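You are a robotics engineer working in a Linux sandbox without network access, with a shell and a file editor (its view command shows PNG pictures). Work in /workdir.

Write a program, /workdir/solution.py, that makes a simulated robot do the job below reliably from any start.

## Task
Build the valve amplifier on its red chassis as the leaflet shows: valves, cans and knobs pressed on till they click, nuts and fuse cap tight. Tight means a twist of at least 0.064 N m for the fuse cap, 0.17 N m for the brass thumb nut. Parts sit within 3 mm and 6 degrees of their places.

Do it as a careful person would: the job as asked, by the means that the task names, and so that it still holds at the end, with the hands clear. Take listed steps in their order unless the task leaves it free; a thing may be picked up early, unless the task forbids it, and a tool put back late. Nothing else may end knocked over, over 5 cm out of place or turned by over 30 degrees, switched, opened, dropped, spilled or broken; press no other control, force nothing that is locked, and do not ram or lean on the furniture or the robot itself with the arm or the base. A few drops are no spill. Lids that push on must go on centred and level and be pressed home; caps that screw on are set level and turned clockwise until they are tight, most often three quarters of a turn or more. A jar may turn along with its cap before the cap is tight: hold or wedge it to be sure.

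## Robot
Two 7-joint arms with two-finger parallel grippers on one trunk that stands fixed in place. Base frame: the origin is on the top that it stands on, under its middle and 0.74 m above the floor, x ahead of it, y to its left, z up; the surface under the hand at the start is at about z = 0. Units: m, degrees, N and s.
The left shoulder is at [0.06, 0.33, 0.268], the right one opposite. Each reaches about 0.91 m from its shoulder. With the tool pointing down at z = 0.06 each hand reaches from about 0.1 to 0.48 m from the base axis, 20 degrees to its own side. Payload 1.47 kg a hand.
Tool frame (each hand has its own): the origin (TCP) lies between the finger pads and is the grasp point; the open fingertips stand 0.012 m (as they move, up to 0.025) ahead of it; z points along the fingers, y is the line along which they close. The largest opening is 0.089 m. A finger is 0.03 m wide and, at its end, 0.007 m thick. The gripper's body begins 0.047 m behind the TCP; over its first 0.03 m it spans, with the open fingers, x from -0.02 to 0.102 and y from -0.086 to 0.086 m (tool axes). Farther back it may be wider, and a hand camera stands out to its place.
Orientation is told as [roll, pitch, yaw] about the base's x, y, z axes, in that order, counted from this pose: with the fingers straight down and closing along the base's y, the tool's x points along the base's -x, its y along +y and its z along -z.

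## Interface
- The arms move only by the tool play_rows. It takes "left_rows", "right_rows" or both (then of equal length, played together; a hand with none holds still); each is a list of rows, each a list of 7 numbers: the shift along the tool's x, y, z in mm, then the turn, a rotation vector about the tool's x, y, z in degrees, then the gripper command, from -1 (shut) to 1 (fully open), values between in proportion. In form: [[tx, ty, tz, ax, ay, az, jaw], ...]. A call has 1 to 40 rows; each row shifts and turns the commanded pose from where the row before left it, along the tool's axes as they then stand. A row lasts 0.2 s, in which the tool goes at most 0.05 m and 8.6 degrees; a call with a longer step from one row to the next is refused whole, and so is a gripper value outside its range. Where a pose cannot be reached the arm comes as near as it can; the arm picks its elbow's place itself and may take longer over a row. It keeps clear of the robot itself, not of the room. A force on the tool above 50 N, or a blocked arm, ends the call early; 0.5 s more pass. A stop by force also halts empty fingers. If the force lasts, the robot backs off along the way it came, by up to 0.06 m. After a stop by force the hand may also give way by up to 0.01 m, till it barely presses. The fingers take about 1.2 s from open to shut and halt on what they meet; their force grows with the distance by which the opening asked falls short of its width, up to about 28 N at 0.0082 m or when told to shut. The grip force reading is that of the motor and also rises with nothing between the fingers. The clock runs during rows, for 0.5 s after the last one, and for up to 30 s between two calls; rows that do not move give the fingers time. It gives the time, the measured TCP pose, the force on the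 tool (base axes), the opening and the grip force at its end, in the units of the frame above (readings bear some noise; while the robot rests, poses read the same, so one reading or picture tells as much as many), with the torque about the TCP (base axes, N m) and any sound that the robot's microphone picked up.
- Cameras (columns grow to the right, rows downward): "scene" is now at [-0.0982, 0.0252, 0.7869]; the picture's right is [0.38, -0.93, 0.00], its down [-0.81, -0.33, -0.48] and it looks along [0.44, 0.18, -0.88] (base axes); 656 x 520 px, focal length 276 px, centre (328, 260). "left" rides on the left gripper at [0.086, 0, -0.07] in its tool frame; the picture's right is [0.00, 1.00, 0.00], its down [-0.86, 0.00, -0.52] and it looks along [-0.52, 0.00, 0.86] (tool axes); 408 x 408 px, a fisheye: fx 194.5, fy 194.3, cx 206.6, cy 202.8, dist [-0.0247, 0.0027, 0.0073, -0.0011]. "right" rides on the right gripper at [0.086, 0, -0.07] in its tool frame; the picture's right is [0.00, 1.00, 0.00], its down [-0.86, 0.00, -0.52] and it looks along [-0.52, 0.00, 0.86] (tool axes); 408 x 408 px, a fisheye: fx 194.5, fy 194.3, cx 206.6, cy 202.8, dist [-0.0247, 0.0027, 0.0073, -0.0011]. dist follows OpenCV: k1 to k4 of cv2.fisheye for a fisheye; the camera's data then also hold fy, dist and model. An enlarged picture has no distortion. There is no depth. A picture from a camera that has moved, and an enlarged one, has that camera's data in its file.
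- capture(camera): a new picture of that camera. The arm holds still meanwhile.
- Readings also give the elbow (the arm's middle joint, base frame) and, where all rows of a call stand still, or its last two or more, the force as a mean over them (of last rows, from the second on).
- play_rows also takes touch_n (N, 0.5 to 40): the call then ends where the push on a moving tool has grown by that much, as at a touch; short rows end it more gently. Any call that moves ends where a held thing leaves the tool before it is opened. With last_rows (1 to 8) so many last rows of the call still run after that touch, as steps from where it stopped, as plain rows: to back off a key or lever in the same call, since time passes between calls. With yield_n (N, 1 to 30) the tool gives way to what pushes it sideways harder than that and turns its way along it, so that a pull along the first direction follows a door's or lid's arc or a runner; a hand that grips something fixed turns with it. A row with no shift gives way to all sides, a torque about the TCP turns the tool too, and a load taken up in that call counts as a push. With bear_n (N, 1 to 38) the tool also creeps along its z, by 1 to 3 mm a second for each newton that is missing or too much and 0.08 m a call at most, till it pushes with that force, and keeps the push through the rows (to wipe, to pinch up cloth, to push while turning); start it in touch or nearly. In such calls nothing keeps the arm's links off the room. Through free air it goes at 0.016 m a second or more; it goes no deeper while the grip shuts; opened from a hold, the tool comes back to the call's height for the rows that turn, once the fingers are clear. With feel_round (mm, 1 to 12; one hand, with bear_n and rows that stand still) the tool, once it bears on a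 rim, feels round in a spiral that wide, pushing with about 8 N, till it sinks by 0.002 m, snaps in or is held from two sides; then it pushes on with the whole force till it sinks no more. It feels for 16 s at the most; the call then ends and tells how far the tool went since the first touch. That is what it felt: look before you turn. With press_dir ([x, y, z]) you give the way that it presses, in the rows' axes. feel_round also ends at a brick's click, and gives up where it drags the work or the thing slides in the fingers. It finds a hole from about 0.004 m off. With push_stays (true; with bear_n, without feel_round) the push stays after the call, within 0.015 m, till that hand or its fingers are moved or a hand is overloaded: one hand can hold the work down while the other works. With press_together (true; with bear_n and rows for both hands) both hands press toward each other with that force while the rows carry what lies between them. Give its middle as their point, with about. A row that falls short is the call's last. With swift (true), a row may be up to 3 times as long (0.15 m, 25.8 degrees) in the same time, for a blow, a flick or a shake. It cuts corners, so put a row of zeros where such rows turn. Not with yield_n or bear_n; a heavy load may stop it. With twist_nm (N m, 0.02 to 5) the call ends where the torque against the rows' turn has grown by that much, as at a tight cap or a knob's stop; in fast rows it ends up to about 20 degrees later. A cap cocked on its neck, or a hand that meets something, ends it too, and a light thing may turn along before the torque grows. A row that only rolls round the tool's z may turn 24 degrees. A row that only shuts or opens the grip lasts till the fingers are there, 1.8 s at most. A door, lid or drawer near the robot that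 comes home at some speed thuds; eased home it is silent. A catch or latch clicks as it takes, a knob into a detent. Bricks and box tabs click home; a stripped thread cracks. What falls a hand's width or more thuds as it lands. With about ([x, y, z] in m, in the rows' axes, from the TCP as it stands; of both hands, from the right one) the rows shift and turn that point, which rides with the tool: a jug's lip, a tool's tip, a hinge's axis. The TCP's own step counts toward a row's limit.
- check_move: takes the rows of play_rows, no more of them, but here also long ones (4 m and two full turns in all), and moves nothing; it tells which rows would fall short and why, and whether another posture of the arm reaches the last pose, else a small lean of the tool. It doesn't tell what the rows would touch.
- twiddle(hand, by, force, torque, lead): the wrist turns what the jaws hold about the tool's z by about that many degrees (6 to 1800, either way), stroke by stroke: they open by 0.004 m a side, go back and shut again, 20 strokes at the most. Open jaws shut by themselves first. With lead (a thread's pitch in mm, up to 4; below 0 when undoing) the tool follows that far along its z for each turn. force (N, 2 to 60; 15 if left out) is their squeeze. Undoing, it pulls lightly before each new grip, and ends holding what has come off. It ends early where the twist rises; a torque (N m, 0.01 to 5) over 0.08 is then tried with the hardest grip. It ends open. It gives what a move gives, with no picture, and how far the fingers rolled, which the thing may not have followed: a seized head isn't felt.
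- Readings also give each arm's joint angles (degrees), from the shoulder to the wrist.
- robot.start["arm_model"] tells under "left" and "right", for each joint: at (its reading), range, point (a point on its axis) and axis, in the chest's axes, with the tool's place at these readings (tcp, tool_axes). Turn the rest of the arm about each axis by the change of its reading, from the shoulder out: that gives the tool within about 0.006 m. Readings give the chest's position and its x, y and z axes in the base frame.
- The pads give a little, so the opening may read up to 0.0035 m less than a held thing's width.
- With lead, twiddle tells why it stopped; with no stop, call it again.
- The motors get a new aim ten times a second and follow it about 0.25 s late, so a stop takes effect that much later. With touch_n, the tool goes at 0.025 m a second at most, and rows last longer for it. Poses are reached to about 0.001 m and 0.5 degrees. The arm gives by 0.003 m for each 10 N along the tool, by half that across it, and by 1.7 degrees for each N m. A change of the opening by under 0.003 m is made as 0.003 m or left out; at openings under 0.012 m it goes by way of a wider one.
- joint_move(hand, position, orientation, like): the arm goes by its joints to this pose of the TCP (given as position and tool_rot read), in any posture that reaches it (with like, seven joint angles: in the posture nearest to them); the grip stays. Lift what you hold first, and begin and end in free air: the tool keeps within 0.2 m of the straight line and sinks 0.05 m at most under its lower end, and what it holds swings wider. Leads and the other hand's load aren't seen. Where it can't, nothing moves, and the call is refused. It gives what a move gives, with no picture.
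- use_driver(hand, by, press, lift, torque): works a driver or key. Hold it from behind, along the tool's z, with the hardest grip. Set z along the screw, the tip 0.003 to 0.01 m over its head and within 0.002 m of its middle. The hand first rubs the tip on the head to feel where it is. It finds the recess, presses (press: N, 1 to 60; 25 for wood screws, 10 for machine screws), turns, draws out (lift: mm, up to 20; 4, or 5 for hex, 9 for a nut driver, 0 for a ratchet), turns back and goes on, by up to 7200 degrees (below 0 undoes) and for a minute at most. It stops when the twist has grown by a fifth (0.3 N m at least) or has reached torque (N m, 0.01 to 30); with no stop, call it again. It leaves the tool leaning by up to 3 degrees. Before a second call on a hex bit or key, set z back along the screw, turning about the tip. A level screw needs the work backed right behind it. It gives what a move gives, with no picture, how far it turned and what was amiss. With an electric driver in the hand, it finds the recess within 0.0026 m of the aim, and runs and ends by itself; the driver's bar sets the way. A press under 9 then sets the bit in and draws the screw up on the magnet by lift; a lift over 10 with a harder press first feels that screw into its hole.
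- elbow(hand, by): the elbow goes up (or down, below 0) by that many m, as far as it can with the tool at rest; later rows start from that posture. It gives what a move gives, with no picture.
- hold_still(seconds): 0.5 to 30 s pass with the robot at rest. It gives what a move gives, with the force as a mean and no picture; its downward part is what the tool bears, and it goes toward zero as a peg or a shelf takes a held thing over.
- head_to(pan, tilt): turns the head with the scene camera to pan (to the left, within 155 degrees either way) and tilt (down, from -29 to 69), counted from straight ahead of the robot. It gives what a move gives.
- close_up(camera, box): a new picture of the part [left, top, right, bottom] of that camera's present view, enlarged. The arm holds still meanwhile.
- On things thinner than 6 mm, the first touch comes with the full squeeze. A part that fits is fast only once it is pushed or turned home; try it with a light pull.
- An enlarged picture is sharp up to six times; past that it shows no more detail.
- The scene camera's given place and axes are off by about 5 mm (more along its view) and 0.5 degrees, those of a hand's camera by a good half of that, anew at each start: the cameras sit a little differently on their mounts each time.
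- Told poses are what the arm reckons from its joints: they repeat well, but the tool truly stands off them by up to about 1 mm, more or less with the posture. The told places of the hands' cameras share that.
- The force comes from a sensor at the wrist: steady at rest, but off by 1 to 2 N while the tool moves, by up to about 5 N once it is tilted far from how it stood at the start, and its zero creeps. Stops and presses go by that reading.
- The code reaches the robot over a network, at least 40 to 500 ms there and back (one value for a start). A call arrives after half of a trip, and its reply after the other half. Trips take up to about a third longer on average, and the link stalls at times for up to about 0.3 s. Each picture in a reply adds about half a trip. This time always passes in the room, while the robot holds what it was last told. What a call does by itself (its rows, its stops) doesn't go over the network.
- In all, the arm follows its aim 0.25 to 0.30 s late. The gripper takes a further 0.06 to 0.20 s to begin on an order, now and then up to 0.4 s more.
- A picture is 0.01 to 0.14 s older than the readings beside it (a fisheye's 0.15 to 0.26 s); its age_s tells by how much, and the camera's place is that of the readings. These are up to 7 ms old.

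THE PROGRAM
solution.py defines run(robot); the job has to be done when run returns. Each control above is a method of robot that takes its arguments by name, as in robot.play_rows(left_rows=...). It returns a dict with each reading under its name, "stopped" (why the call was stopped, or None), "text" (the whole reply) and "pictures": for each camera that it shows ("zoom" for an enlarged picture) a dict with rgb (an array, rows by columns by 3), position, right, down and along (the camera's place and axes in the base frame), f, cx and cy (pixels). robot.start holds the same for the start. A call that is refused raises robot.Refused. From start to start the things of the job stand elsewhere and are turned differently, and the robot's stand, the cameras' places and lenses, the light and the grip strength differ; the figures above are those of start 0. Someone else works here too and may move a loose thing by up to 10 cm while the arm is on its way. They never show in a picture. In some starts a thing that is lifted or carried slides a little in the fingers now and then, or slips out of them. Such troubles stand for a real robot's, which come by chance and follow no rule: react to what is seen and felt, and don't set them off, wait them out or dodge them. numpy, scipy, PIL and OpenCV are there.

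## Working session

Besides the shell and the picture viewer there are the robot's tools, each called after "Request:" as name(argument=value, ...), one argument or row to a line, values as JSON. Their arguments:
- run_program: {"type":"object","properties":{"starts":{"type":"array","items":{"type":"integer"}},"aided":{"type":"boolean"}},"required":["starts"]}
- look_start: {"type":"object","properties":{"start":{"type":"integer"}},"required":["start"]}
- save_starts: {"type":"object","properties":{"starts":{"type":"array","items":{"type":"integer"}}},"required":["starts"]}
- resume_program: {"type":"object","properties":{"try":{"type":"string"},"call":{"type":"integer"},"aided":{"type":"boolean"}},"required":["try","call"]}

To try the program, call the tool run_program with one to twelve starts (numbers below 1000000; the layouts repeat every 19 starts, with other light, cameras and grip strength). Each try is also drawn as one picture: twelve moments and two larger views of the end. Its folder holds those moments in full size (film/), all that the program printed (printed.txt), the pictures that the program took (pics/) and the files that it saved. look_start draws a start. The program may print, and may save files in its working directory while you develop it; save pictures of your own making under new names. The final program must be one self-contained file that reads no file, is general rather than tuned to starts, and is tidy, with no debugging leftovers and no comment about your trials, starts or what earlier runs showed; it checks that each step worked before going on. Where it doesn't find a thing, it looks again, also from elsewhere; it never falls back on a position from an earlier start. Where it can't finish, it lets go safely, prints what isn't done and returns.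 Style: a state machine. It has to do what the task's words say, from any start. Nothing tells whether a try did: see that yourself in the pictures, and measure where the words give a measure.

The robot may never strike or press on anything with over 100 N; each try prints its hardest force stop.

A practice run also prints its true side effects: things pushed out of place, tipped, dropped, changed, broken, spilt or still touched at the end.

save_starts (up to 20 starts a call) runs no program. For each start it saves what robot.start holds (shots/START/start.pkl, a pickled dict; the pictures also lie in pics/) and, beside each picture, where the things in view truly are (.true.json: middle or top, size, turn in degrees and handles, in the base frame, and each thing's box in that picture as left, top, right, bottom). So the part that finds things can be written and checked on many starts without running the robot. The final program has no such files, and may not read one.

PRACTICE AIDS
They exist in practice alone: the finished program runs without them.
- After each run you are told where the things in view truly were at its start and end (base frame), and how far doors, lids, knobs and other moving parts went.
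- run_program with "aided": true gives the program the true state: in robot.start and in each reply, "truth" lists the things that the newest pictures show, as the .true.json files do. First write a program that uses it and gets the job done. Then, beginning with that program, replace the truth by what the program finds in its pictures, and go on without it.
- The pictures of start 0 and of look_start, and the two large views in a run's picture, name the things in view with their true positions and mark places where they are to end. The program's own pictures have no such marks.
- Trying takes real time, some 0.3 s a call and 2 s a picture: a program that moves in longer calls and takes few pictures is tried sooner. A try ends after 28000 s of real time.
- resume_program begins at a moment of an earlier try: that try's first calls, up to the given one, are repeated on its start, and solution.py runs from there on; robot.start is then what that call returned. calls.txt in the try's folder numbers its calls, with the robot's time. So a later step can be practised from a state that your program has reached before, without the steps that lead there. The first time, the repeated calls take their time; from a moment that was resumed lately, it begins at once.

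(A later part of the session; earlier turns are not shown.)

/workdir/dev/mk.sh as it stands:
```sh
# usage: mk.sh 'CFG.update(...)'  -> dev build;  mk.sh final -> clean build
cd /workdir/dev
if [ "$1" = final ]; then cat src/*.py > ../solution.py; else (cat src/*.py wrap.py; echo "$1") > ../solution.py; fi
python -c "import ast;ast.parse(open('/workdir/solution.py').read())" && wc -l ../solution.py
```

```bash
cd /workdir/dev; cat src/60_plan.py
```

```text
# ---------------------------------------------------------------------------------------------- planning

TIP = tip_depth(0.025)
PAD_CORNERS = np.array([[x, 0, z] for x in (-PAD_WIDTH / 2, PAD_WIDTH / 2) for z in (TIP - PAD_LENGTH, TIP)])
RELEASE = 0.010                 # how much wider than a part the fingers open to let go of it
PASSING, STANDING, LAYING = 1.5, 5, 9    # the costs of passing a part on, and of putting it down upright or otherwise;
                                         # one unit is a little less room or a poorer grip


@dataclass
class Hold:
    """How a part lies in the fingers, in tool axes. The fields may have a row for each of many holds."""
    kind: Round | Plate
    centre: np.ndarray
    axis: np.ndarray
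    width: np.ndarray
    cost: np.ndarray

    def __getitem__(self, rows):
        return Hold(self.kind, *(np.asarray(values)[rows] for values in (self.centre, self.axis, self.width, self.cost)))

    def tool_pose(self, centre, axes):
        """The tool's pose that gives the part this centre and these axes."""
        R = axes @ np.swapaxes(frame(self.axis, np.cross([0, 1, 0], self.axis) + 1e-3 * UP), -1, -2)
        return centre - (R @ self.centre[..., None])[..., 0], R

    def aimed(self, R, target):
        """The tool's pose nearest to the given axes that puts the part where the target is."""
        axis = R @ self.axis
        across = np.cross(axis, target.axis * np.sign(axis @ target.axis))
        R = rotation(unit(across) * np.degrees(np.arcsin(np.linalg.norm(across)))) @ R
        return target.centre - R @ self.centre, R

    def part(self, p, R):
        return Part(self.kind, p + R @ self.centre, R @ self.axis)

    def skin(self):
        return Part(self.kind, self.centre, self.axis).skin(0.006)

    def as_taken(self, part, p, R):
        """This hold, as it comes out when the fingers close on the part at this pose and square it up."""
        if abs(self.axis[1]) > 0.5:
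            return replace(self, centre=(part.centre - p) @ R * [1, 0, 1])
        axis = unit(part.axis @ R * [1, 0, 1])
        return replace(self, centre=(part.centre - p) @ R * [1, 0, 1], axis=axis * np.sign(axis @ self.axis))

    def is_skimpy(self, p, R):
        """Whether at this pose the fingertips reach only just past the middle of a thin part that lies flat."""
        part, tips = self.part(p, R), placed(finger_points(self.width), p, R)
        return self.kind in (GUARD, FUSE) and abs(part.axis[2]) < 0.5 and tips[:, 2].min() > part.centre[2] - 0.005

    def slipped(self, change):
        """This hold after the part slid along the tool's z and x (mm) and tipped between the pads (degrees)."""
        along, across, tip = np.moveaxis(change[..., None], -2, 0)
        turn = Rotation.from_rotvec(tip * [0, 1, 0], degrees=True)
        pivot = self.centre + self.axis * np.clip(self.pad_span(), -self.kind.length / 2, self.kind.length / 2).mean()
        centre = self.centre + (along * UP + across * [1, 0, 0]) * MM
        return replace(self, centre=pivot + turn.apply(centre - pivot), axis=turn.apply(self.axis))

    def toll(self, change):
        """How much better a change must fit a picture to be believed. One picture tells little of depth and tilt,
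        and a part slides most readily along the fingers or along itself."""
        z, x, tip = change.T
        askew = np.minimum(np.abs(x), np.abs(x * self.axis[2] - z * self.axis[0]) + 0.2 * np.abs(x))
        return 0.01 * np.hypot(x, z) + (0.02 if self.kind is GUARD else 0.08) * askew + 0.02 * np.abs(tip) + 0.09 * marked(change)

    def pad_span(self):
        """From where to where the pads reach along the part's axis."""
        along = np.sum((PAD_CORNERS - self.centre[..., None, :]) * self.axis[..., None, :], -1)
        return along.min(-1), along.max(-1)


def marked(change):
    """Whether a change in a hold is greater than the camera's own errors could make it seem."""
    z, x, tip = change.T
    return (np.hypot(x, z) > 2.2) | (np.abs(tip) > 4)


@cache
def holds_of(kind):
    """The ways of holding a kind of part, each with a cost for how little of the pads it uses."""
    if kind is GUARD:
        along, depth, pitch = grid(np.arange(-13, 14) * 0.005, np.array([0.008, 0.006, 0.004, 0.002]), [-30, -10, 0, 10, 30])
        axes = rotation(pitch[:, None] * [0, 1, 0])[:, :, 0]
        centres = (tip_depth(2 * kind.radius) - depth)[:, None] * UP + along[:, None] * axes
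        holds = Hold(kind, centres, axes, 0 * along + 2 * kind.radius, 30 * np.abs(along) + 0.004 / depth + 0.5 * (pitch != 0))
        return holds[(pitch != 0) | (np.abs(along) < 0.041)]
    reach, step = kind.length / 2, np.clip(kind.length / 12, 0.0015, 0.005)
    angle, along, beside = grid(np.radians(np.arange(0, 360, 15)), np.arange(-reach - 0.012, reach + 0.012, step),
                                np.arange(-4, 5) * (0.003 if kind.radius > 0.005 else 0.002))
    axes = np.c_[np.sin(angle), 0 * angle, -np.cos(angle)]
    centres = TIP * UP - along[:, None] * axes - beside[:, None] * np.cross([0, 1, 0], axes)
    heights = np.arange(0.25 * MM - reach, reach, 0.5 * MM)
    x, _, z = np.moveaxis(centres[:, None] + heights[:, None] * axes[:, None], -1, 0)
    inside = np.minimum(PAD_WIDTH / 2 - np.abs(x), np.minimum(TIP - z, z - TIP + PAD_LENGTH))
    radii = kind.radius_at(heights) * (inside > 0)
    widths = 2 * radii.max(1)
    touching = (inside > 0) & (radii > widths[:, None] / 2 - 0.6 * MM)
    margin, contact = (inside * touching).max(1) + 1e-9, touching.sum(1) * 0.5 * MM + 1e-9
    off_centre = (x * touching).sum(1) * 0.5 * MM / contact
    costs = 0.5 * (0.004 / margin) ** 2 + 0.5 * (0.005 / contact) ** 2 + 0.3 * (off_centre / 0.01) ** 2 + 3 * np.abs(centres[:, 0])
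    rows = (widths > 1.7 * kind.radius) & (costs < 2.5) & (z.min(1) - kind.radius * np.abs(axes[:, 0]) > -0.034)
    depths, flat = np.arange(-5, 8, 3) * MM, kind.radius_at([0.3 * MM - reach, reach - 0.3 * MM]).min()
    x, depth = grid(np.arange(-3, 4) * 0.003, depths[(depths > 0) | (flat + depths > 0.008)])
    by_the_ends = (np.c_[x, 0 * x, tip_depth(kind.length) - depth], np.tile([0.0, 1, 0], (len(x), 1)), 0 * x + kind.length,
                   1 + 50 * np.abs(x) + 80 * kind.radius * np.exp(-depth / 0.006))
    return Hold(kind, *(np.concatenate([some[rows], more]) for some, more in zip((centres, axes, widths, costs), by_the_ends)))


def attitudes(part):
    """All the axes of a part that come to the same."""
    if part.kind is GUARD:
        return frame(np.array([part.axis, -part.axis]), part.shape.axes(part.axis)[:, 2])
    return frame(part.axis, UP + [1e-3, 0, 0]) @ rotation(np.arange(0, 360, 10.0)[:, None] * UP)


def crowding(gap, enough):
    return np.where(gap < 0.5 * MM, np.inf, 2 * np.maximum(0, 1 - gap / enough) ** 2)


def leaning(R, most=52):
    lean = angle_between(R[..., 2], -UP)
    return np.where(lean > most, np.inf, (lean / 45) ** 2)


class Planner:
    """Chooses hands, holds and poses for one step of the leaflet; without a step, for putting a part aside."""

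    def __init__(self, rig, bench, mover, kind, step=None):
        self.rig, self.bench, self.mover, self.step = rig, bench, mover, step
        self.holds = holds_of(kind)
        self.tried = []     # the poses in which the part has been picked up, fitted or turned
        self.origin = None  # the part as it lay before it was first picked up
        self.leeway = 0.0   # how far the fingers may seem to cut into things, once there has been no other way
        self.untakeable = {hand: np.full(len(self.holds.cost), step is None) for hand in OTHER}
        self.fitting_costs = {hand: self.costs_of_fitting(hand) if step else self.holds.cost + np.inf for hand in OTHER}

    def round_place(self, hand):
        """What a hand has to keep clear of at the part's place."""
        return self.mover.obstacles(hand, self.step, self.bench.seated(self.step).centre)

    def staleness(self, p, R):
        """The cost of poses that are like those already tried; half of it if the hand is turned the other way round."""
        cost = np.zeros(len(p))
        for (tried_p, tried_R), (way, toll) in itertools.product(self.tried, (([1, 1, 1], 1.5), ([-1, -1, 1], 0.75))):
            cost += toll * ((np.linalg.norm(p - tried_p, axis=1) < 0.01) & (np.abs(R * way - tried_R).max((1, 2)) < 0.3))
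        return cost

    def strain(self, hand, p, R, openings, solids):
        """The cost of coming down to each pose and going up again: a long reach, joints near their limits, little room."""
        arm, cost = self.rig.arms[hand], np.full(len(p), np.inf)
        flat = [solid for solid in solids if solid.half[1] > 0.05 and solid.half[2] < 0.01]
        others = [solid for solid in solids if not any(solid is one for one in flat)]
        for opening in np.unique(openings):
            rows = np.flatnonzero(openings == opening)
            points = np.vstack([hand_points(opening), finger_points(max(opening - RELEASE, 0))])
            gap = np.full(len(rows), 0.006)
            for out, up in ((0, 0), (0.015, 0), (0, 0.025), (0.04, 0), (0, 0.06)):
                gap = np.minimum(gap, gaps(points, p[rows] + out * upward(R[rows]) + up * UP, R[rows], others, 0.006) + self.leeway)
                rows, gap = rows[gap > 0.5 * MM], gap[gap > 0.5 * MM]
            cost[rows] = crowding(gap, 0.006) + crowding(room(points, p[rows], R[rows], flat, 0.003) + self.leeway, 0.003) / 2
        rows = np.isfinite(cost)
        q, ease = arm.solve(p[rows], R[rows])
        wrist_room = clearance(arm.forward(q)[2][:, 5], self.bench.standing()) - 0.05
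        cost[rows] += shortfall(ease) + crowding(wrist_room, 0.025) + (np.linalg.norm(p[rows] - arm.foot, axis=1) / 0.7) ** 4
        return cost

    def fitting_options(self, hand, holds):
        """For each of the holds and each way round, the tool's pose with the part at its place, and the cost."""
        target = self.bench.seated(self.step)
        axes = attitudes(target)
        index, way = grid(np.arange(len(holds.cost)), np.arange(len(axes)))
        p, R = holds[index].tool_pose(target.centre, axes[way])
        cost = 2 * np.sqrt(leaning(R))
        rows = np.flatnonzero(np.isfinite(cost))
        cost[rows] += self.strain(hand, p[rows], R[rows], holds.width[index[rows]] + RELEASE, self.round_place(hand))
        return p, R, cost

    def costs_of_fitting(self, hand):
        """The cost of fitting the part from each hold; only those that are square to the pads are gone into."""
        holds = self.holds
        beside = np.abs(np.cross(holds.centre - TIP * UP, holds.axis)[:, 1])
        upright = holds.axis[:, 2] < -0.99
        likely = np.where(upright, np.isin(np.rint(beside / MM), (0, 6)), (beside < 0.004) & (holds.axis[:, 2] < -0.7))
        rows = np.flatnonzero(np.abs(holds.axis[:, 2]) < 0.01 if holds.kind is GUARD else likely & (holds.cost < 1.5))
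        costs = np.full(len(holds.cost), np.inf)
        costs[rows] = self.fitting_options(hand, holds[rows])[2].reshape(len(rows), -1).min(1)
        return costs + holds.cost

    def rule_out(self, hand, hold):
        """Remembers that the hand could not get to the place with a hold at this angle."""
        self.fitting_costs[hand][angle_between(self.holds.axis, hold.axis) < 8] = np.inf

    def rule_out_passing(self, hand, hold):
        """Remembers that the other hand found no way to take the part over at the angle that seemed best."""
        best = self.passing_costs(hand, hold[None]).argmin()
        self.untakeable[OTHER[hand]] |= angle_between(self.holds.axis, self.holds.axis[best]) < 8

    def fittings(self, hand, hold):
        """The cost of fitting the part as the hand holds it, and the poses in which to try it, the best first."""
        if np.isinf(self.fitting_costs[hand][angle_between(self.holds.axis, hold.axis) < 8]).all():
            return np.inf, []
        p, R, cost = self.fitting_options(hand, hold[None])
        cost += angle_between(R[:, :, 0], self.rig.pose(hand)[1][:, 0]) / 1500
        hover = p + self.step.hover * UP
        cost += 0.8 * self.bench.hides(hover + R @ hold.centre, hover + R @ self.rig.cameras[hand].place)
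        best = best_of(cost, p, R, lambda rows: self.staleness(p[rows], R[rows]))
        return cost.min(), [(p[i], R[i]) for i, _ in itertools.islice(best, 8)]

    def has_room(self, hand, hold, pose):
        openings = np.array([hold.width + RELEASE])
        return np.isfinite(self.strain(hand, *stacked([pose]), openings, self.round_place(hand))[0])

    def putting_costs(self, holds):
        """The cost of putting the part down from each hold, and of fitting it from the best hold after that."""
        best = min(10, *(costs.min() for costs in self.fitting_costs.values()))
        return holds.cost + best + np.where(holds.axis[..., 2] < -0.6, STANDING, LAYING)

    def onward_costs(self, hand):
        """For each hold, the cost of fitting the part from it or of putting it down for a better one."""
        return np.minimum(self.fitting_costs[hand], self.putting_costs(self.holds))

    def passing_costs(self, hand, holds):
        """For each of the hand's holds and each of the other hand's, the cost of passing the part on, and of what follows."""
        space = self.holds.pad_span()[0] - holds.pad_span()[1][:, None]
        cost = self.holds.cost + self.onward_costs(OTHER[hand]) + np.clip(0.006 - space, 0, None) * 60
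        cost[:, self.untakeable[OTHER[hand]] | (self.holds.axis[:, 2] > -0.6)] = np.inf
        awkward = PASSING + 0.4 * (holds.axis[:, :1] > 0.5)
        return np.where((space > 0) & (holds.axis[:, 2:] > -0.15) & (np.abs(holds.axis[:, 1:2]) < 0.5), cost + awkward, np.inf)

    def picks(self, part):
        """Yields ways to pick the part up, as (hand, hold, opening, pose), the best with what follows first.
        For want of room, fingers that take a long part by its ends may come down off centre and draw it in."""
        holds, axes = self.holds, attitudes(part)
        index, way = grid(np.arange(len(holds.cost)), np.arange(len(axes)))
        p, R = holds[index].tool_pose(part.centre, axes[way])
        rows = np.isfinite(leaning(R)) & (placed(PAD_CORNERS, p, R)[..., 2].min(1) > -0.01)
        index, p, R = index[rows], p[rows], R[rows]
        _, first, alike = np.unique(R.round(3).reshape(-1, 9) + 0, axis=0, return_index=True, return_inverse=True)
        cost, widths = holds.cost[index] + 0.7 * leaning(R), holds.width[index]
        options = []
        for hand, arm in self.rig.arms.items():
            onward = np.minimum(self.onward_costs(hand), self.passing_costs(hand, holds).min(1))
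            in_reach = arm.solve(np.tile(part.centre, (len(first), 1)), R[first])[1][alike] > -10
            onward += 0.4 * (hand != nearer_hand(part.centre))
            for play, side, toll in ((0.016, 0, 0), (0.008, 0, 0.3), (0.032, 1, 0.4), (0.032, -1, 0.4)):
                opening = np.minimum(widths + play, FULL_OPENING)
                aside = side * np.maximum((opening - widths) / 2 - 0.004, 0)
                options.append((np.full(len(p), hand), opening, index, p + aside[:, None] * R[:, :, 1], R,
                                np.where(in_reach & ((side == 0) | (widths > 0.05)), cost + onward[index] + toll, np.inf)))
        hands, openings, index, p, R, cost = map(np.concatenate, zip(*options))
        solids = {hand: self.mover.obstacles(hand, part, part.centre) for hand in OTHER}

        def strain(rows):
            extra = self.staleness(p[rows], R[rows])
            for hand in np.unique(hands[rows]):
                own = rows[hands[rows] == hand]
                extra[hands[rows] == hand] += self.strain(hand, p[own], R[own], openings[own], solids[hand])
            return extra

        for i, _ in best_of(cost, p, R, strain):
            yield str(hands[i]), holds[index[i]], openings[i], (p[i], R[i])

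    def drags(self, part):
        """Yields (hand, pose, shift) for drawing the part toward open ground with the shut fingertips on its top."""
        skin, shifts = part.skin(), 0.04 * heading(np.arange(0, 360, 20.0))
        walls = [solid for solid in self.bench.solids(part) if solid.top > skin[:, 2].min() + 0.003]
        rooms = clearance(np.linspace(0, shifts, 6)[:, :, None] + skin, walls).min(2)
        free = (rooms.min(0) > min(0, rooms[0, 0] - MM)) & (rooms[0] > -0.004)
        way, yaw, lean = grid(np.flatnonzero(free), np.arange(0, 360, 30.0), [-25, 0, 25])
        R = pointing_down(yaw) @ rotation(lean[:, None] * [1, 0, 0])
        p = np.r_[part.centre[:2], skin[:, 2].max()] - tip_depth(0) * R[:, :, 2]
        cost = leaning(R) - 60 * np.minimum(rooms[-1, way], 0.04) + self.staleness(p, R)
        for hand in sorted(OTHER, key=lambda hand: hand != nearer_hand(part.centre)):
            solids = self.mover.obstacles(hand, part, part.centre)

            def strain(rows):
                return sum(self.strain(hand, p[rows] + share * shifts[way[rows]], R[rows], 0.0 * rows, solids) for share in (0, 0.5, 1))

            for i, _ in itertools.islice(best_of(cost, p, R, strain), 5):
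                yield hand, (p[i], R[i]), shifts[way[i]]

    def handovers(self, hand, hold):
        """Yields the other hand's hold and both hands' poses for passing the part on in the air, the best first."""
        costs = self.passing_costs(hand, hold[None])[0]
        taker, other = self.holds[costs.argmin()], OTHER[hand]
        points = {hand: hand_points(hold.width + RELEASE), other: hand_points(taker.width + 0.024)}
        own = cKDTree(placed(points[hand], *hold.tool_pose(np.zeros(3), np.eye(3))))
        turns = [turn for turn in (90, 270, 0, 180) if own.query(
            placed(points[other], *taker.tool_pose(np.zeros(3), rotation(turn * UP)))[np.abs(points[other][:, 2]) > 0.026])[0].min() > 0.008]
        y, swing, rise, roll, turn = grid([-0.06, 0.03], [-30, 0, 30], [0, 20, 45, 70], np.arange(0, 360, 15.0), turns)
        toward = heading(np.sign(self.rig.arms[other].foot[1]) * 90 + swing)
        axis = toward * np.cos(np.radians(rise))[:, None] + UP * np.sin(np.radians(rise))[:, None]
        axes = frame(axis) @ rotation(roll[:, None] * UP)
        centres = np.c_[np.interp(rise, [0, 45], [0.35, 0.31]), y, 0.25 + 0 * y]
        poses = {hand: hold.tool_pose(centres, axes), other: taker.tool_pose(centres, axes @ rotation(turn[:, None] * UP))}
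        cost = 0.5 * (turn % 180 == 0) + np.abs(swing) / 150 + sum(0.2 * leaning(R, 100) for _, R in poses.values())
        solids = self.bench.solids()

        def strain(rows):
            return sum(shortfall(self.rig.arms[who].solve(p[rows], R[rows])[1] / 2)
                       + crowding(room(points[who], p[rows], R[rows], solids, 0.03) - 0.01, 0.02) for who, (p, R) in poses.items())

        for i, _ in best_of(cost, *poses[hand], strain):
            yield taker, {who: (p[i], R[i]) for who, (p, R) in poses.items()}

    def resting_places(self, hand, hold):
        """Yields poses in which to set the part down on the bench or on a mat, where both hands can get at it if may be;
        failing that, back where it came from. Fingers that stand out below it have to stop a little short."""
        kind, solids = hold.kind, self.mover.obstacles(hand)
        x, y = grid(np.arange(0.16, 0.5, 0.02), np.arange(-0.3, 0.7, 0.02))
        spots = np.c_[x, y, 0 * x]
        mats = [board.solids()[0] for board in self.bench.boards.values() if board.kind is not LEAD_BOARD]
        from_edges = np.array([replace(mat, half=mat.half + UP).distance(spots) for mat in mats] + [x + 1])
        spots[:, 2] = BOARD * (from_edges.min(0) < 0)
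        others = [solid for solid in solids if not any(np.array_equal(solid.centre, mat.centre) for mat in mats)]
        free = np.minimum(clearance(spots + 0.004 * UP, others), np.abs(from_edges).min(0)) - np.hypot(kind.length / 2, kind.radius)
        worth = np.where(free > 0.015, np.minimum(free, 0.05) * 40, -np.inf)
        for who, arm in self.rig.arms.items():
            ease = arm.solve(spots, pointing_down(bearing(spots - arm.foot)))[1]
            worth -= np.minimum(shortfall(ease / 2), 5 + 9 * (who == hand)) + (np.linalg.norm(spots - arm.foot, axis=1) / 0.6) ** 4
            worth -= 15 * np.maximum(0, 0.27 - np.linalg.norm(spots - arm.foot, axis=1))
        rests = [(UP, 0), (-UP, 4)] * (kind is not GUARD) + [(heading(way), 3) for way in np.arange(0, 360, 45.0)]
        places = [(Part(kind, spots[spot] - kind.underside(axis[None])[..., 2].min() * UP, axis), toll - worth[spot])
                  for spot, (axis, toll) in itertools.product(np.argsort(-worth)[:40:4], rests)]
        options = []
        for (part, toll), short in itertools.product([*places, (self.origin, 12)], (0, 0.005, 0.01)):
            p, R = hold.tool_pose(part.centre + short * UP, attitudes(part))
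            options.append((p, R, toll + 1000 * short + leaning(R, 60) + self.staleness(p, R)))
        p, R, cost = map(np.concatenate, zip(*options))
        openings = np.full(len(p), min(hold.width + RELEASE, FULL_OPENING))
        for i, _ in best_of(cost, p, R, lambda rows: self.strain(hand, p[rows] + 0.002 * UP, R[rows], openings[rows], solids)):
            yield p[i], R[i]

    def strokes(self):
        """Yields (hand, hold, first pose, angle) of the longest turns that a hand can give the screwed part, the best first."""
        part = self.bench.seated(self.step)
        part.centre -= self.step.thread * MM * UP
        axes = frame(UP, heading(np.arange(0, -720, -5.0)))
        options = []
        for hand, lean in itertools.product(OTHER, range(-75, 76, 15)):
            axis = rotation([0, lean, 0]) @ -UP
            hold = Hold(part.kind, TIP * UP - (part.kind.length / 2 - 0.0085) * axis, axis, 2 * part.kind.radius, 0)
            p, R = hold.tool_pose(part.centre, axes)
            openings = np.full(72, hold.width + RELEASE)
            strain = np.tile(self.strain(hand, p[:72], R[:72], openings, self.round_place(hand)), 2) + self.staleness(p, R)
            for first, count in itertools.product(range(72), (3, 4, 6, 8, 10, 12, 16, 20, 24, 30, 36, 44, 52, 60)):
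                cost = strain[first:first + count + 1].max() + 6 / np.sqrt(count) + abs(lean) / 22
                options += [(cost, (hand, lean), first, count, hold, (p[first], R[first]))] if np.isfinite(cost) else []
        tried = []
        for _, way, first, count, hold, pose in sorted(options, key=lambda option: option[0]):
            alike = [(start - first) % 72 + span <= count for other, start, span in tried if other == way]
            if len(alike) < 3 and not any(alike):
                tried.append((way, first, count))
                yield way[0], hold, pose, 5.0 * count
```

```bash
cd /workdir/dev; cat src/70_job.py | head -270
```

```text
# ---------------------------------------------------------------------------------------------- the state machine

class State(Enum):
    """Each state is carried out by the method of Job that has its name, which gives the next state."""
    SURVEY = auto()
    CHOOSE = auto()
    SEARCH = auto()
    INSPECT = auto()
    PICK = auto()
    CLEAR_WAY = auto()
    DRAG = auto()
    DECIDE = auto()
    PASS_OVER = auto()
    PUT_DOWN = auto()
    FIT = auto()
    PRESS_ON_TOP = auto()
    TIGHTEN = auto()
    RECOVER = auto()
    FINISH = auto()
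    DONE = auto()


PATIENCE = 14      # setbacks in one step before the job is given up
MISSES = 3         # tries with one grip before the part is put down and taken anew
LIGHT = 3          # N, just enough to keep a part in touch
SPLAY = 0.17 * MM  # how far the arm gives outward for each newton that it presses down with
CIRCLES = np.arange(0, 3.1, 0.6) * MM
SURVEYED = (RECTIFIER, POWER_VALVE, SMALL_VALVE, CAN, GUARD, NUT, CAP, KNOB)


class Job:
    def __init__(self, robot):
        self.rig = Rig(robot)
        self.bench = Bench(self.rig.arms.values())
        self.mover = Mover(self.rig, self.bench)
        self.eyes = Eyes(self.rig, self.bench, self.mover)
        self.to_do = list(LEAFLET)
        self.surveyed = False
        self.setbacks = 0             # in this step
        self.misses = 0               # tries at fitting the part or passing it on since this hand took it
        self.planner = None
        self.part = None              # the loose part that is being gone for
        self.hand = self.hold = None  # who holds it, and how
        self.last_seen = None         # where a part went missing
        self.places = []              # where a missing part is yet to be looked for

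    def run(self):
        state = State.SURVEY
        while state is not State.DONE:
            try:
                state = getattr(self, state.name.lower())()
            except (Setback, ValueError, cv2.error) as setback:
                self.setbacks += 1
                print(f"{self.to_do[0].name if self.to_do else 'finish'}: {setback}")
                state = State.RECOVER if self.setbacks < PATIENCE + 4 else State.DONE
        print("Not done: " + ", ".join(step.name for step in self.to_do) if self.to_do else "The amplifier is built.")

    # ------------------------------------------------------------------ holding and letting go

    def take(self, hand, hold):
        self.hand, self.hold = hand, hold
        self.mover.load[hand] = hold.skin()

    def grips(self, hand, width):
        return -0.005 < self.rig.opening(hand) - width < 0.003

    def check_grip(self):
        if not self.grips(self.hand, self.hold.width):
            raise Setback("the part has slipped")

    def look_at_hold(self):
        """Checks the grip and how the part lies in it. Gives the distance by which the part has slid."""
        self.check_grip()
        before = self.hold.centre
        self.take(self.hand, self.eyes.check_hold(self.hand, self.hold))
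        return np.linalg.norm(self.hold.centre - before)

    def let_go(self):
        self.rig.grip(self.hand, min(max(self.hold.width, self.rig.opening(self.hand)) + RELEASE, FULL_OPENING))
        self.mover.load[self.hand], self.hold = NO_POINTS, None

    def step_done(self):
        self.to_do.pop(0)
        self.setbacks, self.planner, self.last_seen, self.places, self.bench.strictness = 0, None, None, [], 1
        return State.CHOOSE

    # ------------------------------------------------------------------ finding

    def survey(self):
        sightings = [self.eyes.find_chassis()]
        for side in SIDES:
            self.eyes.calibrate(nearer_hand(side), sightings)
            self.eyes.survey(side, 0.22, SURVEYED)
        self.bench.loose += self.bench.in_stands(FUSE)
        self.surveyed, self.setbacks = True, 0
        return State.CHOOSE

    def choose(self):
        if not self.to_do:
            return State.FINISH
        step = self.to_do[0]
        if self.planner is None or self.planner.step is not step:
            self.planner = Planner(self.rig, self.bench, self.mover, step.kind, step)
        if step in self.bench.fitted:
            return State.TIGHTEN
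        alike = [part for part in self.bench.loose if part.kind is step.kind]
        if not alike or len(alike) < self.bench.needed(step.kind) and (self.places or self.last_seen is not None):
            return State.SEARCH
        self.part = max(alike, key=lambda part: part.score + 0.5 * self.bench.over_deck(part.centre))
        return State.INSPECT

    def search(self):
        """Looks for a missing part in one more place: near where it was last, then all over, from new sides each time."""
        bench, kind = self.bench, self.to_do[0].kind
        if not self.places:
            if self.last_seen is None:
                bench.mistaken, bench.strictness = [], max(0.7, bench.strictness - 0.1)
            self.places = [(side, 0.22) for side in (*SIDES, MIDDLE)] + [(bench.chassis.at([0, 0, z + 1]), 0.15) for z in (DECK, TOPS)]
            if self.last_seen is not None:
                self.places.sort(key=lambda place: np.linalg.norm((place[0] - self.last_seen)[:2]))
                self.places.insert(2 * bench.over_deck(self.last_seen), (self.last_seen * [1, 1, 0], 0.13))
            self.places += [(place, 0.22) for place in OUTSKIRTS]
            self.last_seen = None
        self.eyes.survey(*self.places.pop(0), [kind], 60 * self.setbacks)
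        if not self.places and not any(part.kind is kind for part in bench.loose):
            raise Setback(f"no {kind.name} was found")
        return State.CHOOSE

    def inspect(self):
        """Looks closely at the part, and again if it was not where it was thought to be."""
        for _ in range(3):
            seen = self.eyes.inspect(self.part)
            if seen is None:
                self.last_seen = self.part.centre
                return State.CHOOSE
            moved, self.part = np.linalg.norm(seen.centre - self.part.centre), seen
            if moved < 0.015:
                return State.PICK
        self.bench.note_again(self.part, [])
        raise Setback(f"what was taken for the {self.part.kind.name} seems to be elsewhere at each look")

    # ------------------------------------------------------------------ handling

    def pick(self):
        """Takes the part up. Where the ground leaves them little of it, the fingers go on till they touch the ground."""
        rig, part, felt = self.rig, self.part, 0.06 if self.planner.leeway else 0.012
        for hand, hold, opening, pose in itertools.islice(self.planner.picks(part), 8):
            self.mover.make_room(hand, part.centre)
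            rig.jaws[hand] = opening
            up = upward(pose[1])
            hover = lifted(pose, (part.skin() @ up).max() + felt - (placed(finger_points(opening), *pose) @ up).min())
            if self.mover.go(hand, hover, [pose, lifted(pose, 0.05)]):
                break
        else:
            return State.CLEAR_WAY
        self.planner.tried.append(pose)
        beyond = 0.01 if hold.is_skimpy(*pose) else 0.0
        if short := self.mover.feel_way(hand, lifted(pose, -beyond)):
            if short > beyond + 0.003:
                raise Setback("the fingers met something on their way to the part")
            rig.shift(hand, MM * UP)
        rig.grip(hand, 0)
        if not self.grips(hand, hold.width):
            part.score = part.kind.sure
            raise Setback("the fingers did not close on the part as they should")
        self.bench.loose.remove(part)
        self.misses, self.planner.origin = 0, self.planner.origin or part
        self.take(hand, hold if beyond else hold.as_taken(part, *rig.pose(hand)))
        rig.shift(hand, 0.05 * UP)
        self.check_grip()
        return State.DECIDE

    def clear_way(self):
        """Goes for the neighbour that keeps the fingers from the part, to use it or to put it aside."""
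        bench, skin = self.bench, self.part.skin()
        everything = bench.loose
        for other in sorted(everything, key=lambda other: other.distance(skin).min()):
            if other is not self.part and other.distance(skin).min() < 0.05:
                bench.loose = [part for part in everything if part is not other]
                helps = any(self.planner.picks(self.part))
                bench.loose = everything
                if helps and self.setbacks < PATIENCE:
                    if other.kind is not self.part.kind:
                        self.planner = Planner(self.rig, bench, self.mover, other.kind)
                    self.part, self.setbacks = other, self.setbacks + 1
                    return State.INSPECT
        self.part.score, self.planner.leeway = self.part.kind.sure, min(self.planner.leeway + MM, 0.003)
        if self.planner.leeway > MM and self.setbacks < PATIENCE:
            return State.DRAG
        raise Setback(f"the fingers cannot get at the {self.part.kind.name}")

    def drag(self):
        """Draws a part that the fingers cannot get round out into the open."""
        rig, part = self.rig, self.part
        for hand, pose, shift in self.planner.drags(part):
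            self.mover.make_room(hand, part.centre)
            rig.jaws[hand] = 0
            if self.mover.go(hand, lifted(pose, 0.05), [pose, (pose[0] + shift, pose[1])]):
                break
        else:
            raise Setback(f"the {part.kind.name} cannot be drawn out")
        self.planner.tried.append(pose)
        self.mover.feel_way(hand, lifted(pose, -0.005))
        self.hand, (p, R) = hand, rig.pose(hand)
        self.press(LIGHT, rig.rows(hand, line((p, R), (p + shift, R), 0.003, 8)))
        rig.shift(hand, 0.05 * UP)
        part.centre = part.centre + 0.7 * shift
        self.setbacks += 1
        return State.INSPECT

    def decide(self):
        fitting = self.planner.fittings(self.hand, self.hold)[0]
        passing = self.planner.passing_costs(self.hand, self.hold[None]).min()
        if min(fitting, passing) > self.planner.putting_costs(self.hold) or self.misses >= MISSES or self.setbacks >= PATIENCE:
            return State.PUT_DOWN
        return State.FIT if fitting <= passing else State.PASS_OVER

    def pass_over(self):
        """The other hand takes the part by its top, so that it can hold it upright."""
        rig, giver, taker = self.rig, self.hand, OTHER[self.hand]
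        self.misses += 1
        for hold, poses in itertools.islice(self.planner.handovers(giver, self.hold), 8):
            rig.jaws[taker] = hold.width + 0.024
            axis = poses[giver][1] @ self.hold.axis
            waiting = poses[taker][0] + 0.07 * axis, poses[taker][1]
            if (self.mover.go(giver, poses[giver], [drawn_back(poses[giver], 0.06)])
                    and self.mover.go(taker, waiting, [poses[taker]], meeting=True)):
                break
        else:
            self.planner.rule_out_passing(giver, self.hold)
            raise Setback("the hands found no way to meet")
        slid = self.look_at_hold()
        if slid > 0.007 or slid > 0.002 and hold.pad_span()[0] < self.hold.pad_span()[1] + 0.001:
            raise Setback("the part has slid in the fingers")
        part = self.hold.part(*rig.pose(giver))
        p, R = hold.aimed(poses[taker][1], part)
        rig.move(taker, p + (hold.kind.length / 2 - hold.pad_span()[0] + 0.008) * part.axis, R)
        if short := self.mover.feel_way(taker, (p, R)):
            if short > 0.004:
                raise Setback("the second hand met something on its way to the part")
            rig.shift(taker, MM * part.axis)
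        rig.grip(taker, 0)
        if not self.grips(taker, hold.width):
            raise Setback("the second hand did not get hold of the part")
        self.let_go()
        self.take(taker, hold.as_taken(part, *rig.pose(taker)))
        self.misses = 0
        rig.move(giver, *drawn_back(rig.pose(giver), 0.06))
        self.check_grip()
        return State.DECIDE

    def put_down(self):
        rig, hand = self.rig, self.hand
        for pose in itertools.islice(self.planner.resting_places(hand, self.hold), 12):
            if self.mover.go(hand, lifted(pose, 0.03), [pose]):
                break
        else:
            raise Setback("found nowhere to put the part down")
        self.planner.tried.append(pose)
        if self.mover.feel_way(hand, lifted(pose, -0.02)) > 0.032 and self.setbacks < PATIENCE:
            raise Setback("the part met something before it was down")
        p, R = max(pose, rig.pose(hand), key=lambda pose: pose[0][2])
        self.bench.loose.append(replace(self.hold.part(p, R), score=self.hold.kind.sure + 1))
        self.let_go()
        rig.move(hand, *lifted(rig.pose(hand), 0.05))
        self.setbacks += 1
        return State.CHOOSE if self.setbacks < PATIENCE else State.FINISH
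```

```bash
cd /workdir/dev; cat src/70_job.py | tail -n +271
```

```text
    # ------------------------------------------------------------------ fitting

    def fit(self):
        rig, hand, step = self.rig, self.hand, self.planner.step
        self.eyes.check_chassis(hand)
        self.mover.make_room(hand, self.bench.seated(step).centre)
        pose = self.reach_place()
        slid = self.look_at_hold()
        pose = self.hold.aimed(pose[1], self.bench.seated(step))
        if slid > 0.003 and not self.planner.has_room(hand, self.hold, pose):
            raise Setback("the part has slid in the fingers")
        self.mover.feel_way(hand, lifted(pose, step.hover - 0.016))
        self.misses, rig.clicked = self.misses + 1, False
        self.planner.tried.append(pose)
        self.feel_home(pose)
        if step.kind is GUARD:
            self.swing_onto_studs()
        if rig.clicked if step.clicks else self.seated():
            self.let_go()
            return self.leave_fitted()
        if step.kind is KNOB:
            self.look_at_hold()
            if self.in_hole():
                return State.PRESS_ON_TOP
        raise Setback("the part did not go home")

    def press_on_top(self):
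        """A knob that is on its shaft, but slides in the fingers before it clicks, is pressed with their shut tips."""
        rig, hand, knob = self.rig, self.hand, self.bench.seated(self.planner.step)
        self.let_go()
        self.bench.loose.append(knob)
        rig.shift(hand, 0.035 * UP)
        rig.grip(hand, 0)
        R = rig.pose(hand)[1]
        tips = finger_points(0) @ R.T
        pose = knob.centre + KNOB.length / 2 * UP - tips[tips[:, 2] < tips[:, 2].min() + MM].mean(0), R
        if not self.mover.feel_way(hand, lifted(pose, 0.008)):
            self.mover.feel_way(hand, pose)
            self.push((23, 30, 38))
        if not rig.clicked:
            raise Setback("the part did not go home")
        self.bench.loose.remove(knob)
        return self.leave_fitted()

    def leave_fitted(self):
        step = self.planner.step
        self.bench.fitted.append(step)
        self.planner.tried.clear()
        self.rig.shift(self.hand, 0.05 * UP)
        return State.TIGHTEN if step.twist else self.step_done()

    def reach_place(self):
        """Takes the part to just over its place, if need be by way of the parking place. Gives the tool's pose for the seat."""
        hand = self.hand
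        for _ in range(2):
            for pose in self.planner.fittings(hand, self.hold)[1]:
                if self.mover.go(hand, lifted(pose, self.planner.step.hover), [lifted(pose, -0.003)]):
                    return pose
            self.mover.park(hand)
        self.planner.rule_out(hand, self.hold)
        raise Setback(f"the {hand} hand cannot get to the place")

    def press(self, force, rows, **options):
        down = [float(v) for v in -UP @ self.rig.pose(self.hand)[1]]
        return self.rig.play(self.hand, rows, bear_n=force, press_dir=down, **options)

    def above_seat(self):
        return self.hold.part(*self.rig.pose(self.hand)).centre[2] - self.planner.step.seat * MM

    def in_hole(self):
        return self.above_seat() < (0.0055 if self.planner.step.clicks else 0.003)

    def feel_home(self, pose):
        """Sets the part down and tries whether it goes home. Till it does, it is moved round in ever wider circles,
        so lightly that its foot follows; the controller's firmer search, which may tip it, comes last."""
        rig, hand, step = self.rig, self.hand, self.planner.step
        self.press(LIGHT, [rig.row(hand)] * int(step.hover / 0.002))
        for radius in (*CIRCLES, None):
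            p, R = rig.pose(hand)
            if self.above_seat() < -0.008:   # it has tipped or slid in the fingers
                self.misses = MISSES
                return
            if radius is None:
                self.press(min(step.push, 8), [rig.row(hand)] * 3, feel_round=4 if self.misses == 1 else 5)
                self.straighten(pose)
            elif radius:
                self.press(LIGHT, rig.rows(hand, [(p + radius * way, R) for way in heading(np.arange(0, 361, 30.0))] + [(p, R)]))
            self.push([step.push])
            if step.clicks and self.in_hole():
                self.push((23, 28) if radius is not None else (23, 28, 33))
            if rig.clicked if step.clicks else self.in_hole():
                return

    def straighten(self, pose):
        """Brings a hand that has strayed in feeling round back over the seat."""
        p, R = self.rig.pose(self.hand)
        strayed = (p - pose[0]) * [1, 1, 0]
        if np.linalg.norm(strayed) > 0.002:
            self.press(LIGHT, self.rig.rows(self.hand, line((p, R), (p - strayed + MM * unit(strayed), pose[1]), MM, 1)))

    def push(self, forces):
        """Presses with each of the forces in turn, till there is a click or the fingers slide, and then eases off."""
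        rig, hand = self.rig, self.hand
        (p, R), before = rig.pose(hand), LIGHT
        inward = unit((rig.arms[hand].foot - p) * [1, 1, 0]) @ R
        for force in (*forces, LIGHT):
            if force != before and (force == LIGHT or not rig.clicked and rig.pose(hand)[0][2] > p[2] - 0.01):
                self.press(force, [rig.row(hand, SPLAY * (force - before) / 2 * inward)] * 2 + [rig.row(hand)])
                before = force

    def seated(self):
        """Whether the held part is in its seat, as the hand feels or, as it may have slid, as the camera sees."""
        self.check_grip()
        seat = self.planner.step.seat
        return self.sits(self.hold, seat) or self.sits(self.eyes.check_hold(self.hand, self.hold), seat)

    def sits(self, hold, height):
        """Whether a part that is held so stands straight in its place, at this height in mm.
        The guard and the fuse cannot go lower than their seats; if they seem to, they have only slid in the fingers."""
        part, seated = hold.part(*self.rig.pose(self.hand)), self.bench.seated(self.planner.step)
        return ((-0.01 if hold.kind in (GUARD, FUSE) else -0.0035) < part.centre[2] - height * MM < 0.0035
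                and np.linalg.norm((part.centre - seated.centre)[:2]) < 0.006 and abs(part.axis @ seated.axis) > 0.98)

    def swing_onto_studs(self):
        """With one end on its stud, the guard is swung to and fro about it till the other end drops too."""
        for post in POSTS:
            if not self.in_hole():
                self.swing(self.bench.chassis.at([*post, 0]), 0.2 * np.r_[1:4, 4:-5:-1, -2, 0], self.planner.step.push)

    def swing(self, pivot, angles, force, **options):
        return self.press(force, self.rig.rows(self.hand, swung(self.rig.pose(self.hand), pivot, angles)), **options)

    def reach_for_turning(self):
        """Puts open fingers round the part. Gives their hold on it, and where and how long their strokes are."""
        rig = self.rig
        self.eyes.check_chassis(self.hand)
        for hand, hold, start, angle in itertools.islice(self.planner.strokes(), 30):
            centre = hold.part(*start).centre
            self.mover.make_room(hand, centre)
            rig.jaws[hand] = hold.width + RELEASE
            if self.mover.go(hand, lifted(start, 0.025), swung(start, centre, np.linspace(0, angle, 4))):
                self.hand = hand
                self.planner.tried.append(start)
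                if self.mover.feel_way(hand, start) > 0.003:
                    raise Setback("the fingers met something on their way to the part")
                return hold, start, angle
        raise Setback("no hand can get at the part to turn it")

    def tighten(self):
        """Turns the part clockwise stroke by stroke, bearing lightly on it, till it is felt to stand the twist."""
        hold, start, angle = self.reach_for_turning()
        rig, hand, step = self.rig, self.hand, self.planner.step
        stiff, tight, total = False, False, 0
        while not tight and total < 3600:
            slack = self.twist(hold)
            rig.grip(hand, 0)
            if not self.grips(hand, hold.width):
                self.bench.fitted.remove(step)
                self.last_seen = rig.pose(hand)[0]
                raise Setback("the part is not in its place")
            if stiff:
                stiff, tight = False, self.winds_up(hold, min(angle, 30), slack + step.twist)
            else:
                angles = np.linspace(0, angle, int(angle / 8.3) + 2)[1:]
                stiff = self.swing(hold.part(*rig.pose(hand)).centre, angles, 4, twist_nm=step.twist)
            if not tight:
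                start, turned = self.swing_back(hold, start, 22 if angle > 100 else 8)
                total += max(turned, 10)
        self.hold = hold
        home = tight and self.sits(self.eyes.check_hold(hand, hold), step.seat - step.thread)
        self.let_go()
        rig.shift(hand, 0.04 * UP)
        if not home:
            raise Setback("the part is not screwed home")
        return self.step_done()

    def twist(self, hold):
        """The torque that the wrist reads about the axis of a part that is held so."""
        rig, R = self.rig, self.rig.pose(self.hand)[1]
        return (rig.torque(self.hand) @ R - np.cross(hold.centre, rig.force(self.hand) @ R)) @ hold.axis

    def winds_up(self, hold, angle, twist):
        """Turns on by little steps, for the angle at most. Tells whether the part then stands the twist at rest."""
        for _ in range(int(angle / 1.5)):
            pose = self.rig.pose(self.hand)
            self.rig.follow(self.hand, swung(pose, hold.part(*pose).centre, [1.5] * 3))
            if self.twist(hold) > twist:
                return True
        return False

    def swing_back(self, hold, start, pace):
        """Opens the fingers and takes them back to the start of a stroke, which is moved along their closing line
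        to where the part has drawn them. Gives that start, and the angle of the stroke."""
        rig, hand = self.rig, self.hand
        p, R = rig.pose(hand)
        start = start[0] + R[:, 1] * ((hold.part(p, R).centre - hold.part(*start).centre) @ R[:, 1]), start[1]
        turned = (bearing(start[1][:, 1]) - bearing(R[:, 1]) + 10) % 360 - 10
        rig.grip(hand, hold.width + RELEASE)
        angles = np.linspace(0, -turned, int(abs(turned) / pace) + 2)[1:]
        rig.follow(hand, swung(rig.pose(hand), hold.part(*rig.pose(hand)).centre, angles), swift=True)
        rig.move(hand, *start)
        return start, turned

    # ------------------------------------------------------------------ troubles, and the end

    def recover(self):
        """Frees both hands, and goes on from how things stand.
        Every third time it does so from the parking places, and after a look at where the boards are now."""
        rig, afresh = self.rig, self.setbacks % 3 == 0
        if self.hold is not None and rig.grip(self.hand, 0) < 0.0012:
            self.last_seen, self.places = rig.pose(self.hand)[0], []
            self.let_go()
        for hand in sorted(OTHER, key=lambda hand: hand == self.hand):
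            if not self.mover.parked(hand):
                self.mover.back_off(hand)
        if afresh:
            self.mover.park_both()
        if self.surveyed and self.bench.lost and self.setbacks < PATIENCE:
            self.eyes.find_chassis()
        if self.hold is not None:
            if not self.grips(self.hand, self.hold.width):
                return State.PUT_DOWN
            self.look_at_hold()
            return State.DECIDE
        if self.setbacks >= PATIENCE or not self.to_do:
            return State.FINISH
        if afresh and self.part in self.bench.loose:
            self.eyes.survey(min(SIDES, key=lambda side: np.linalg.norm(side - self.part.centre)), 0.22, [])
        return State.CHOOSE if self.surveyed else State.SURVEY

    def finish(self):
        self.mover.park_both()
        return State.DONE


def run(robot):
    Job(robot).run()
```

```bash
cd /workdir/dev; cp -r src src_043; bash mk.sh 'CFG.update(bad=12,tmax=900,steps=[0,3,4])'
```

```text
2533 ../solution.py
```

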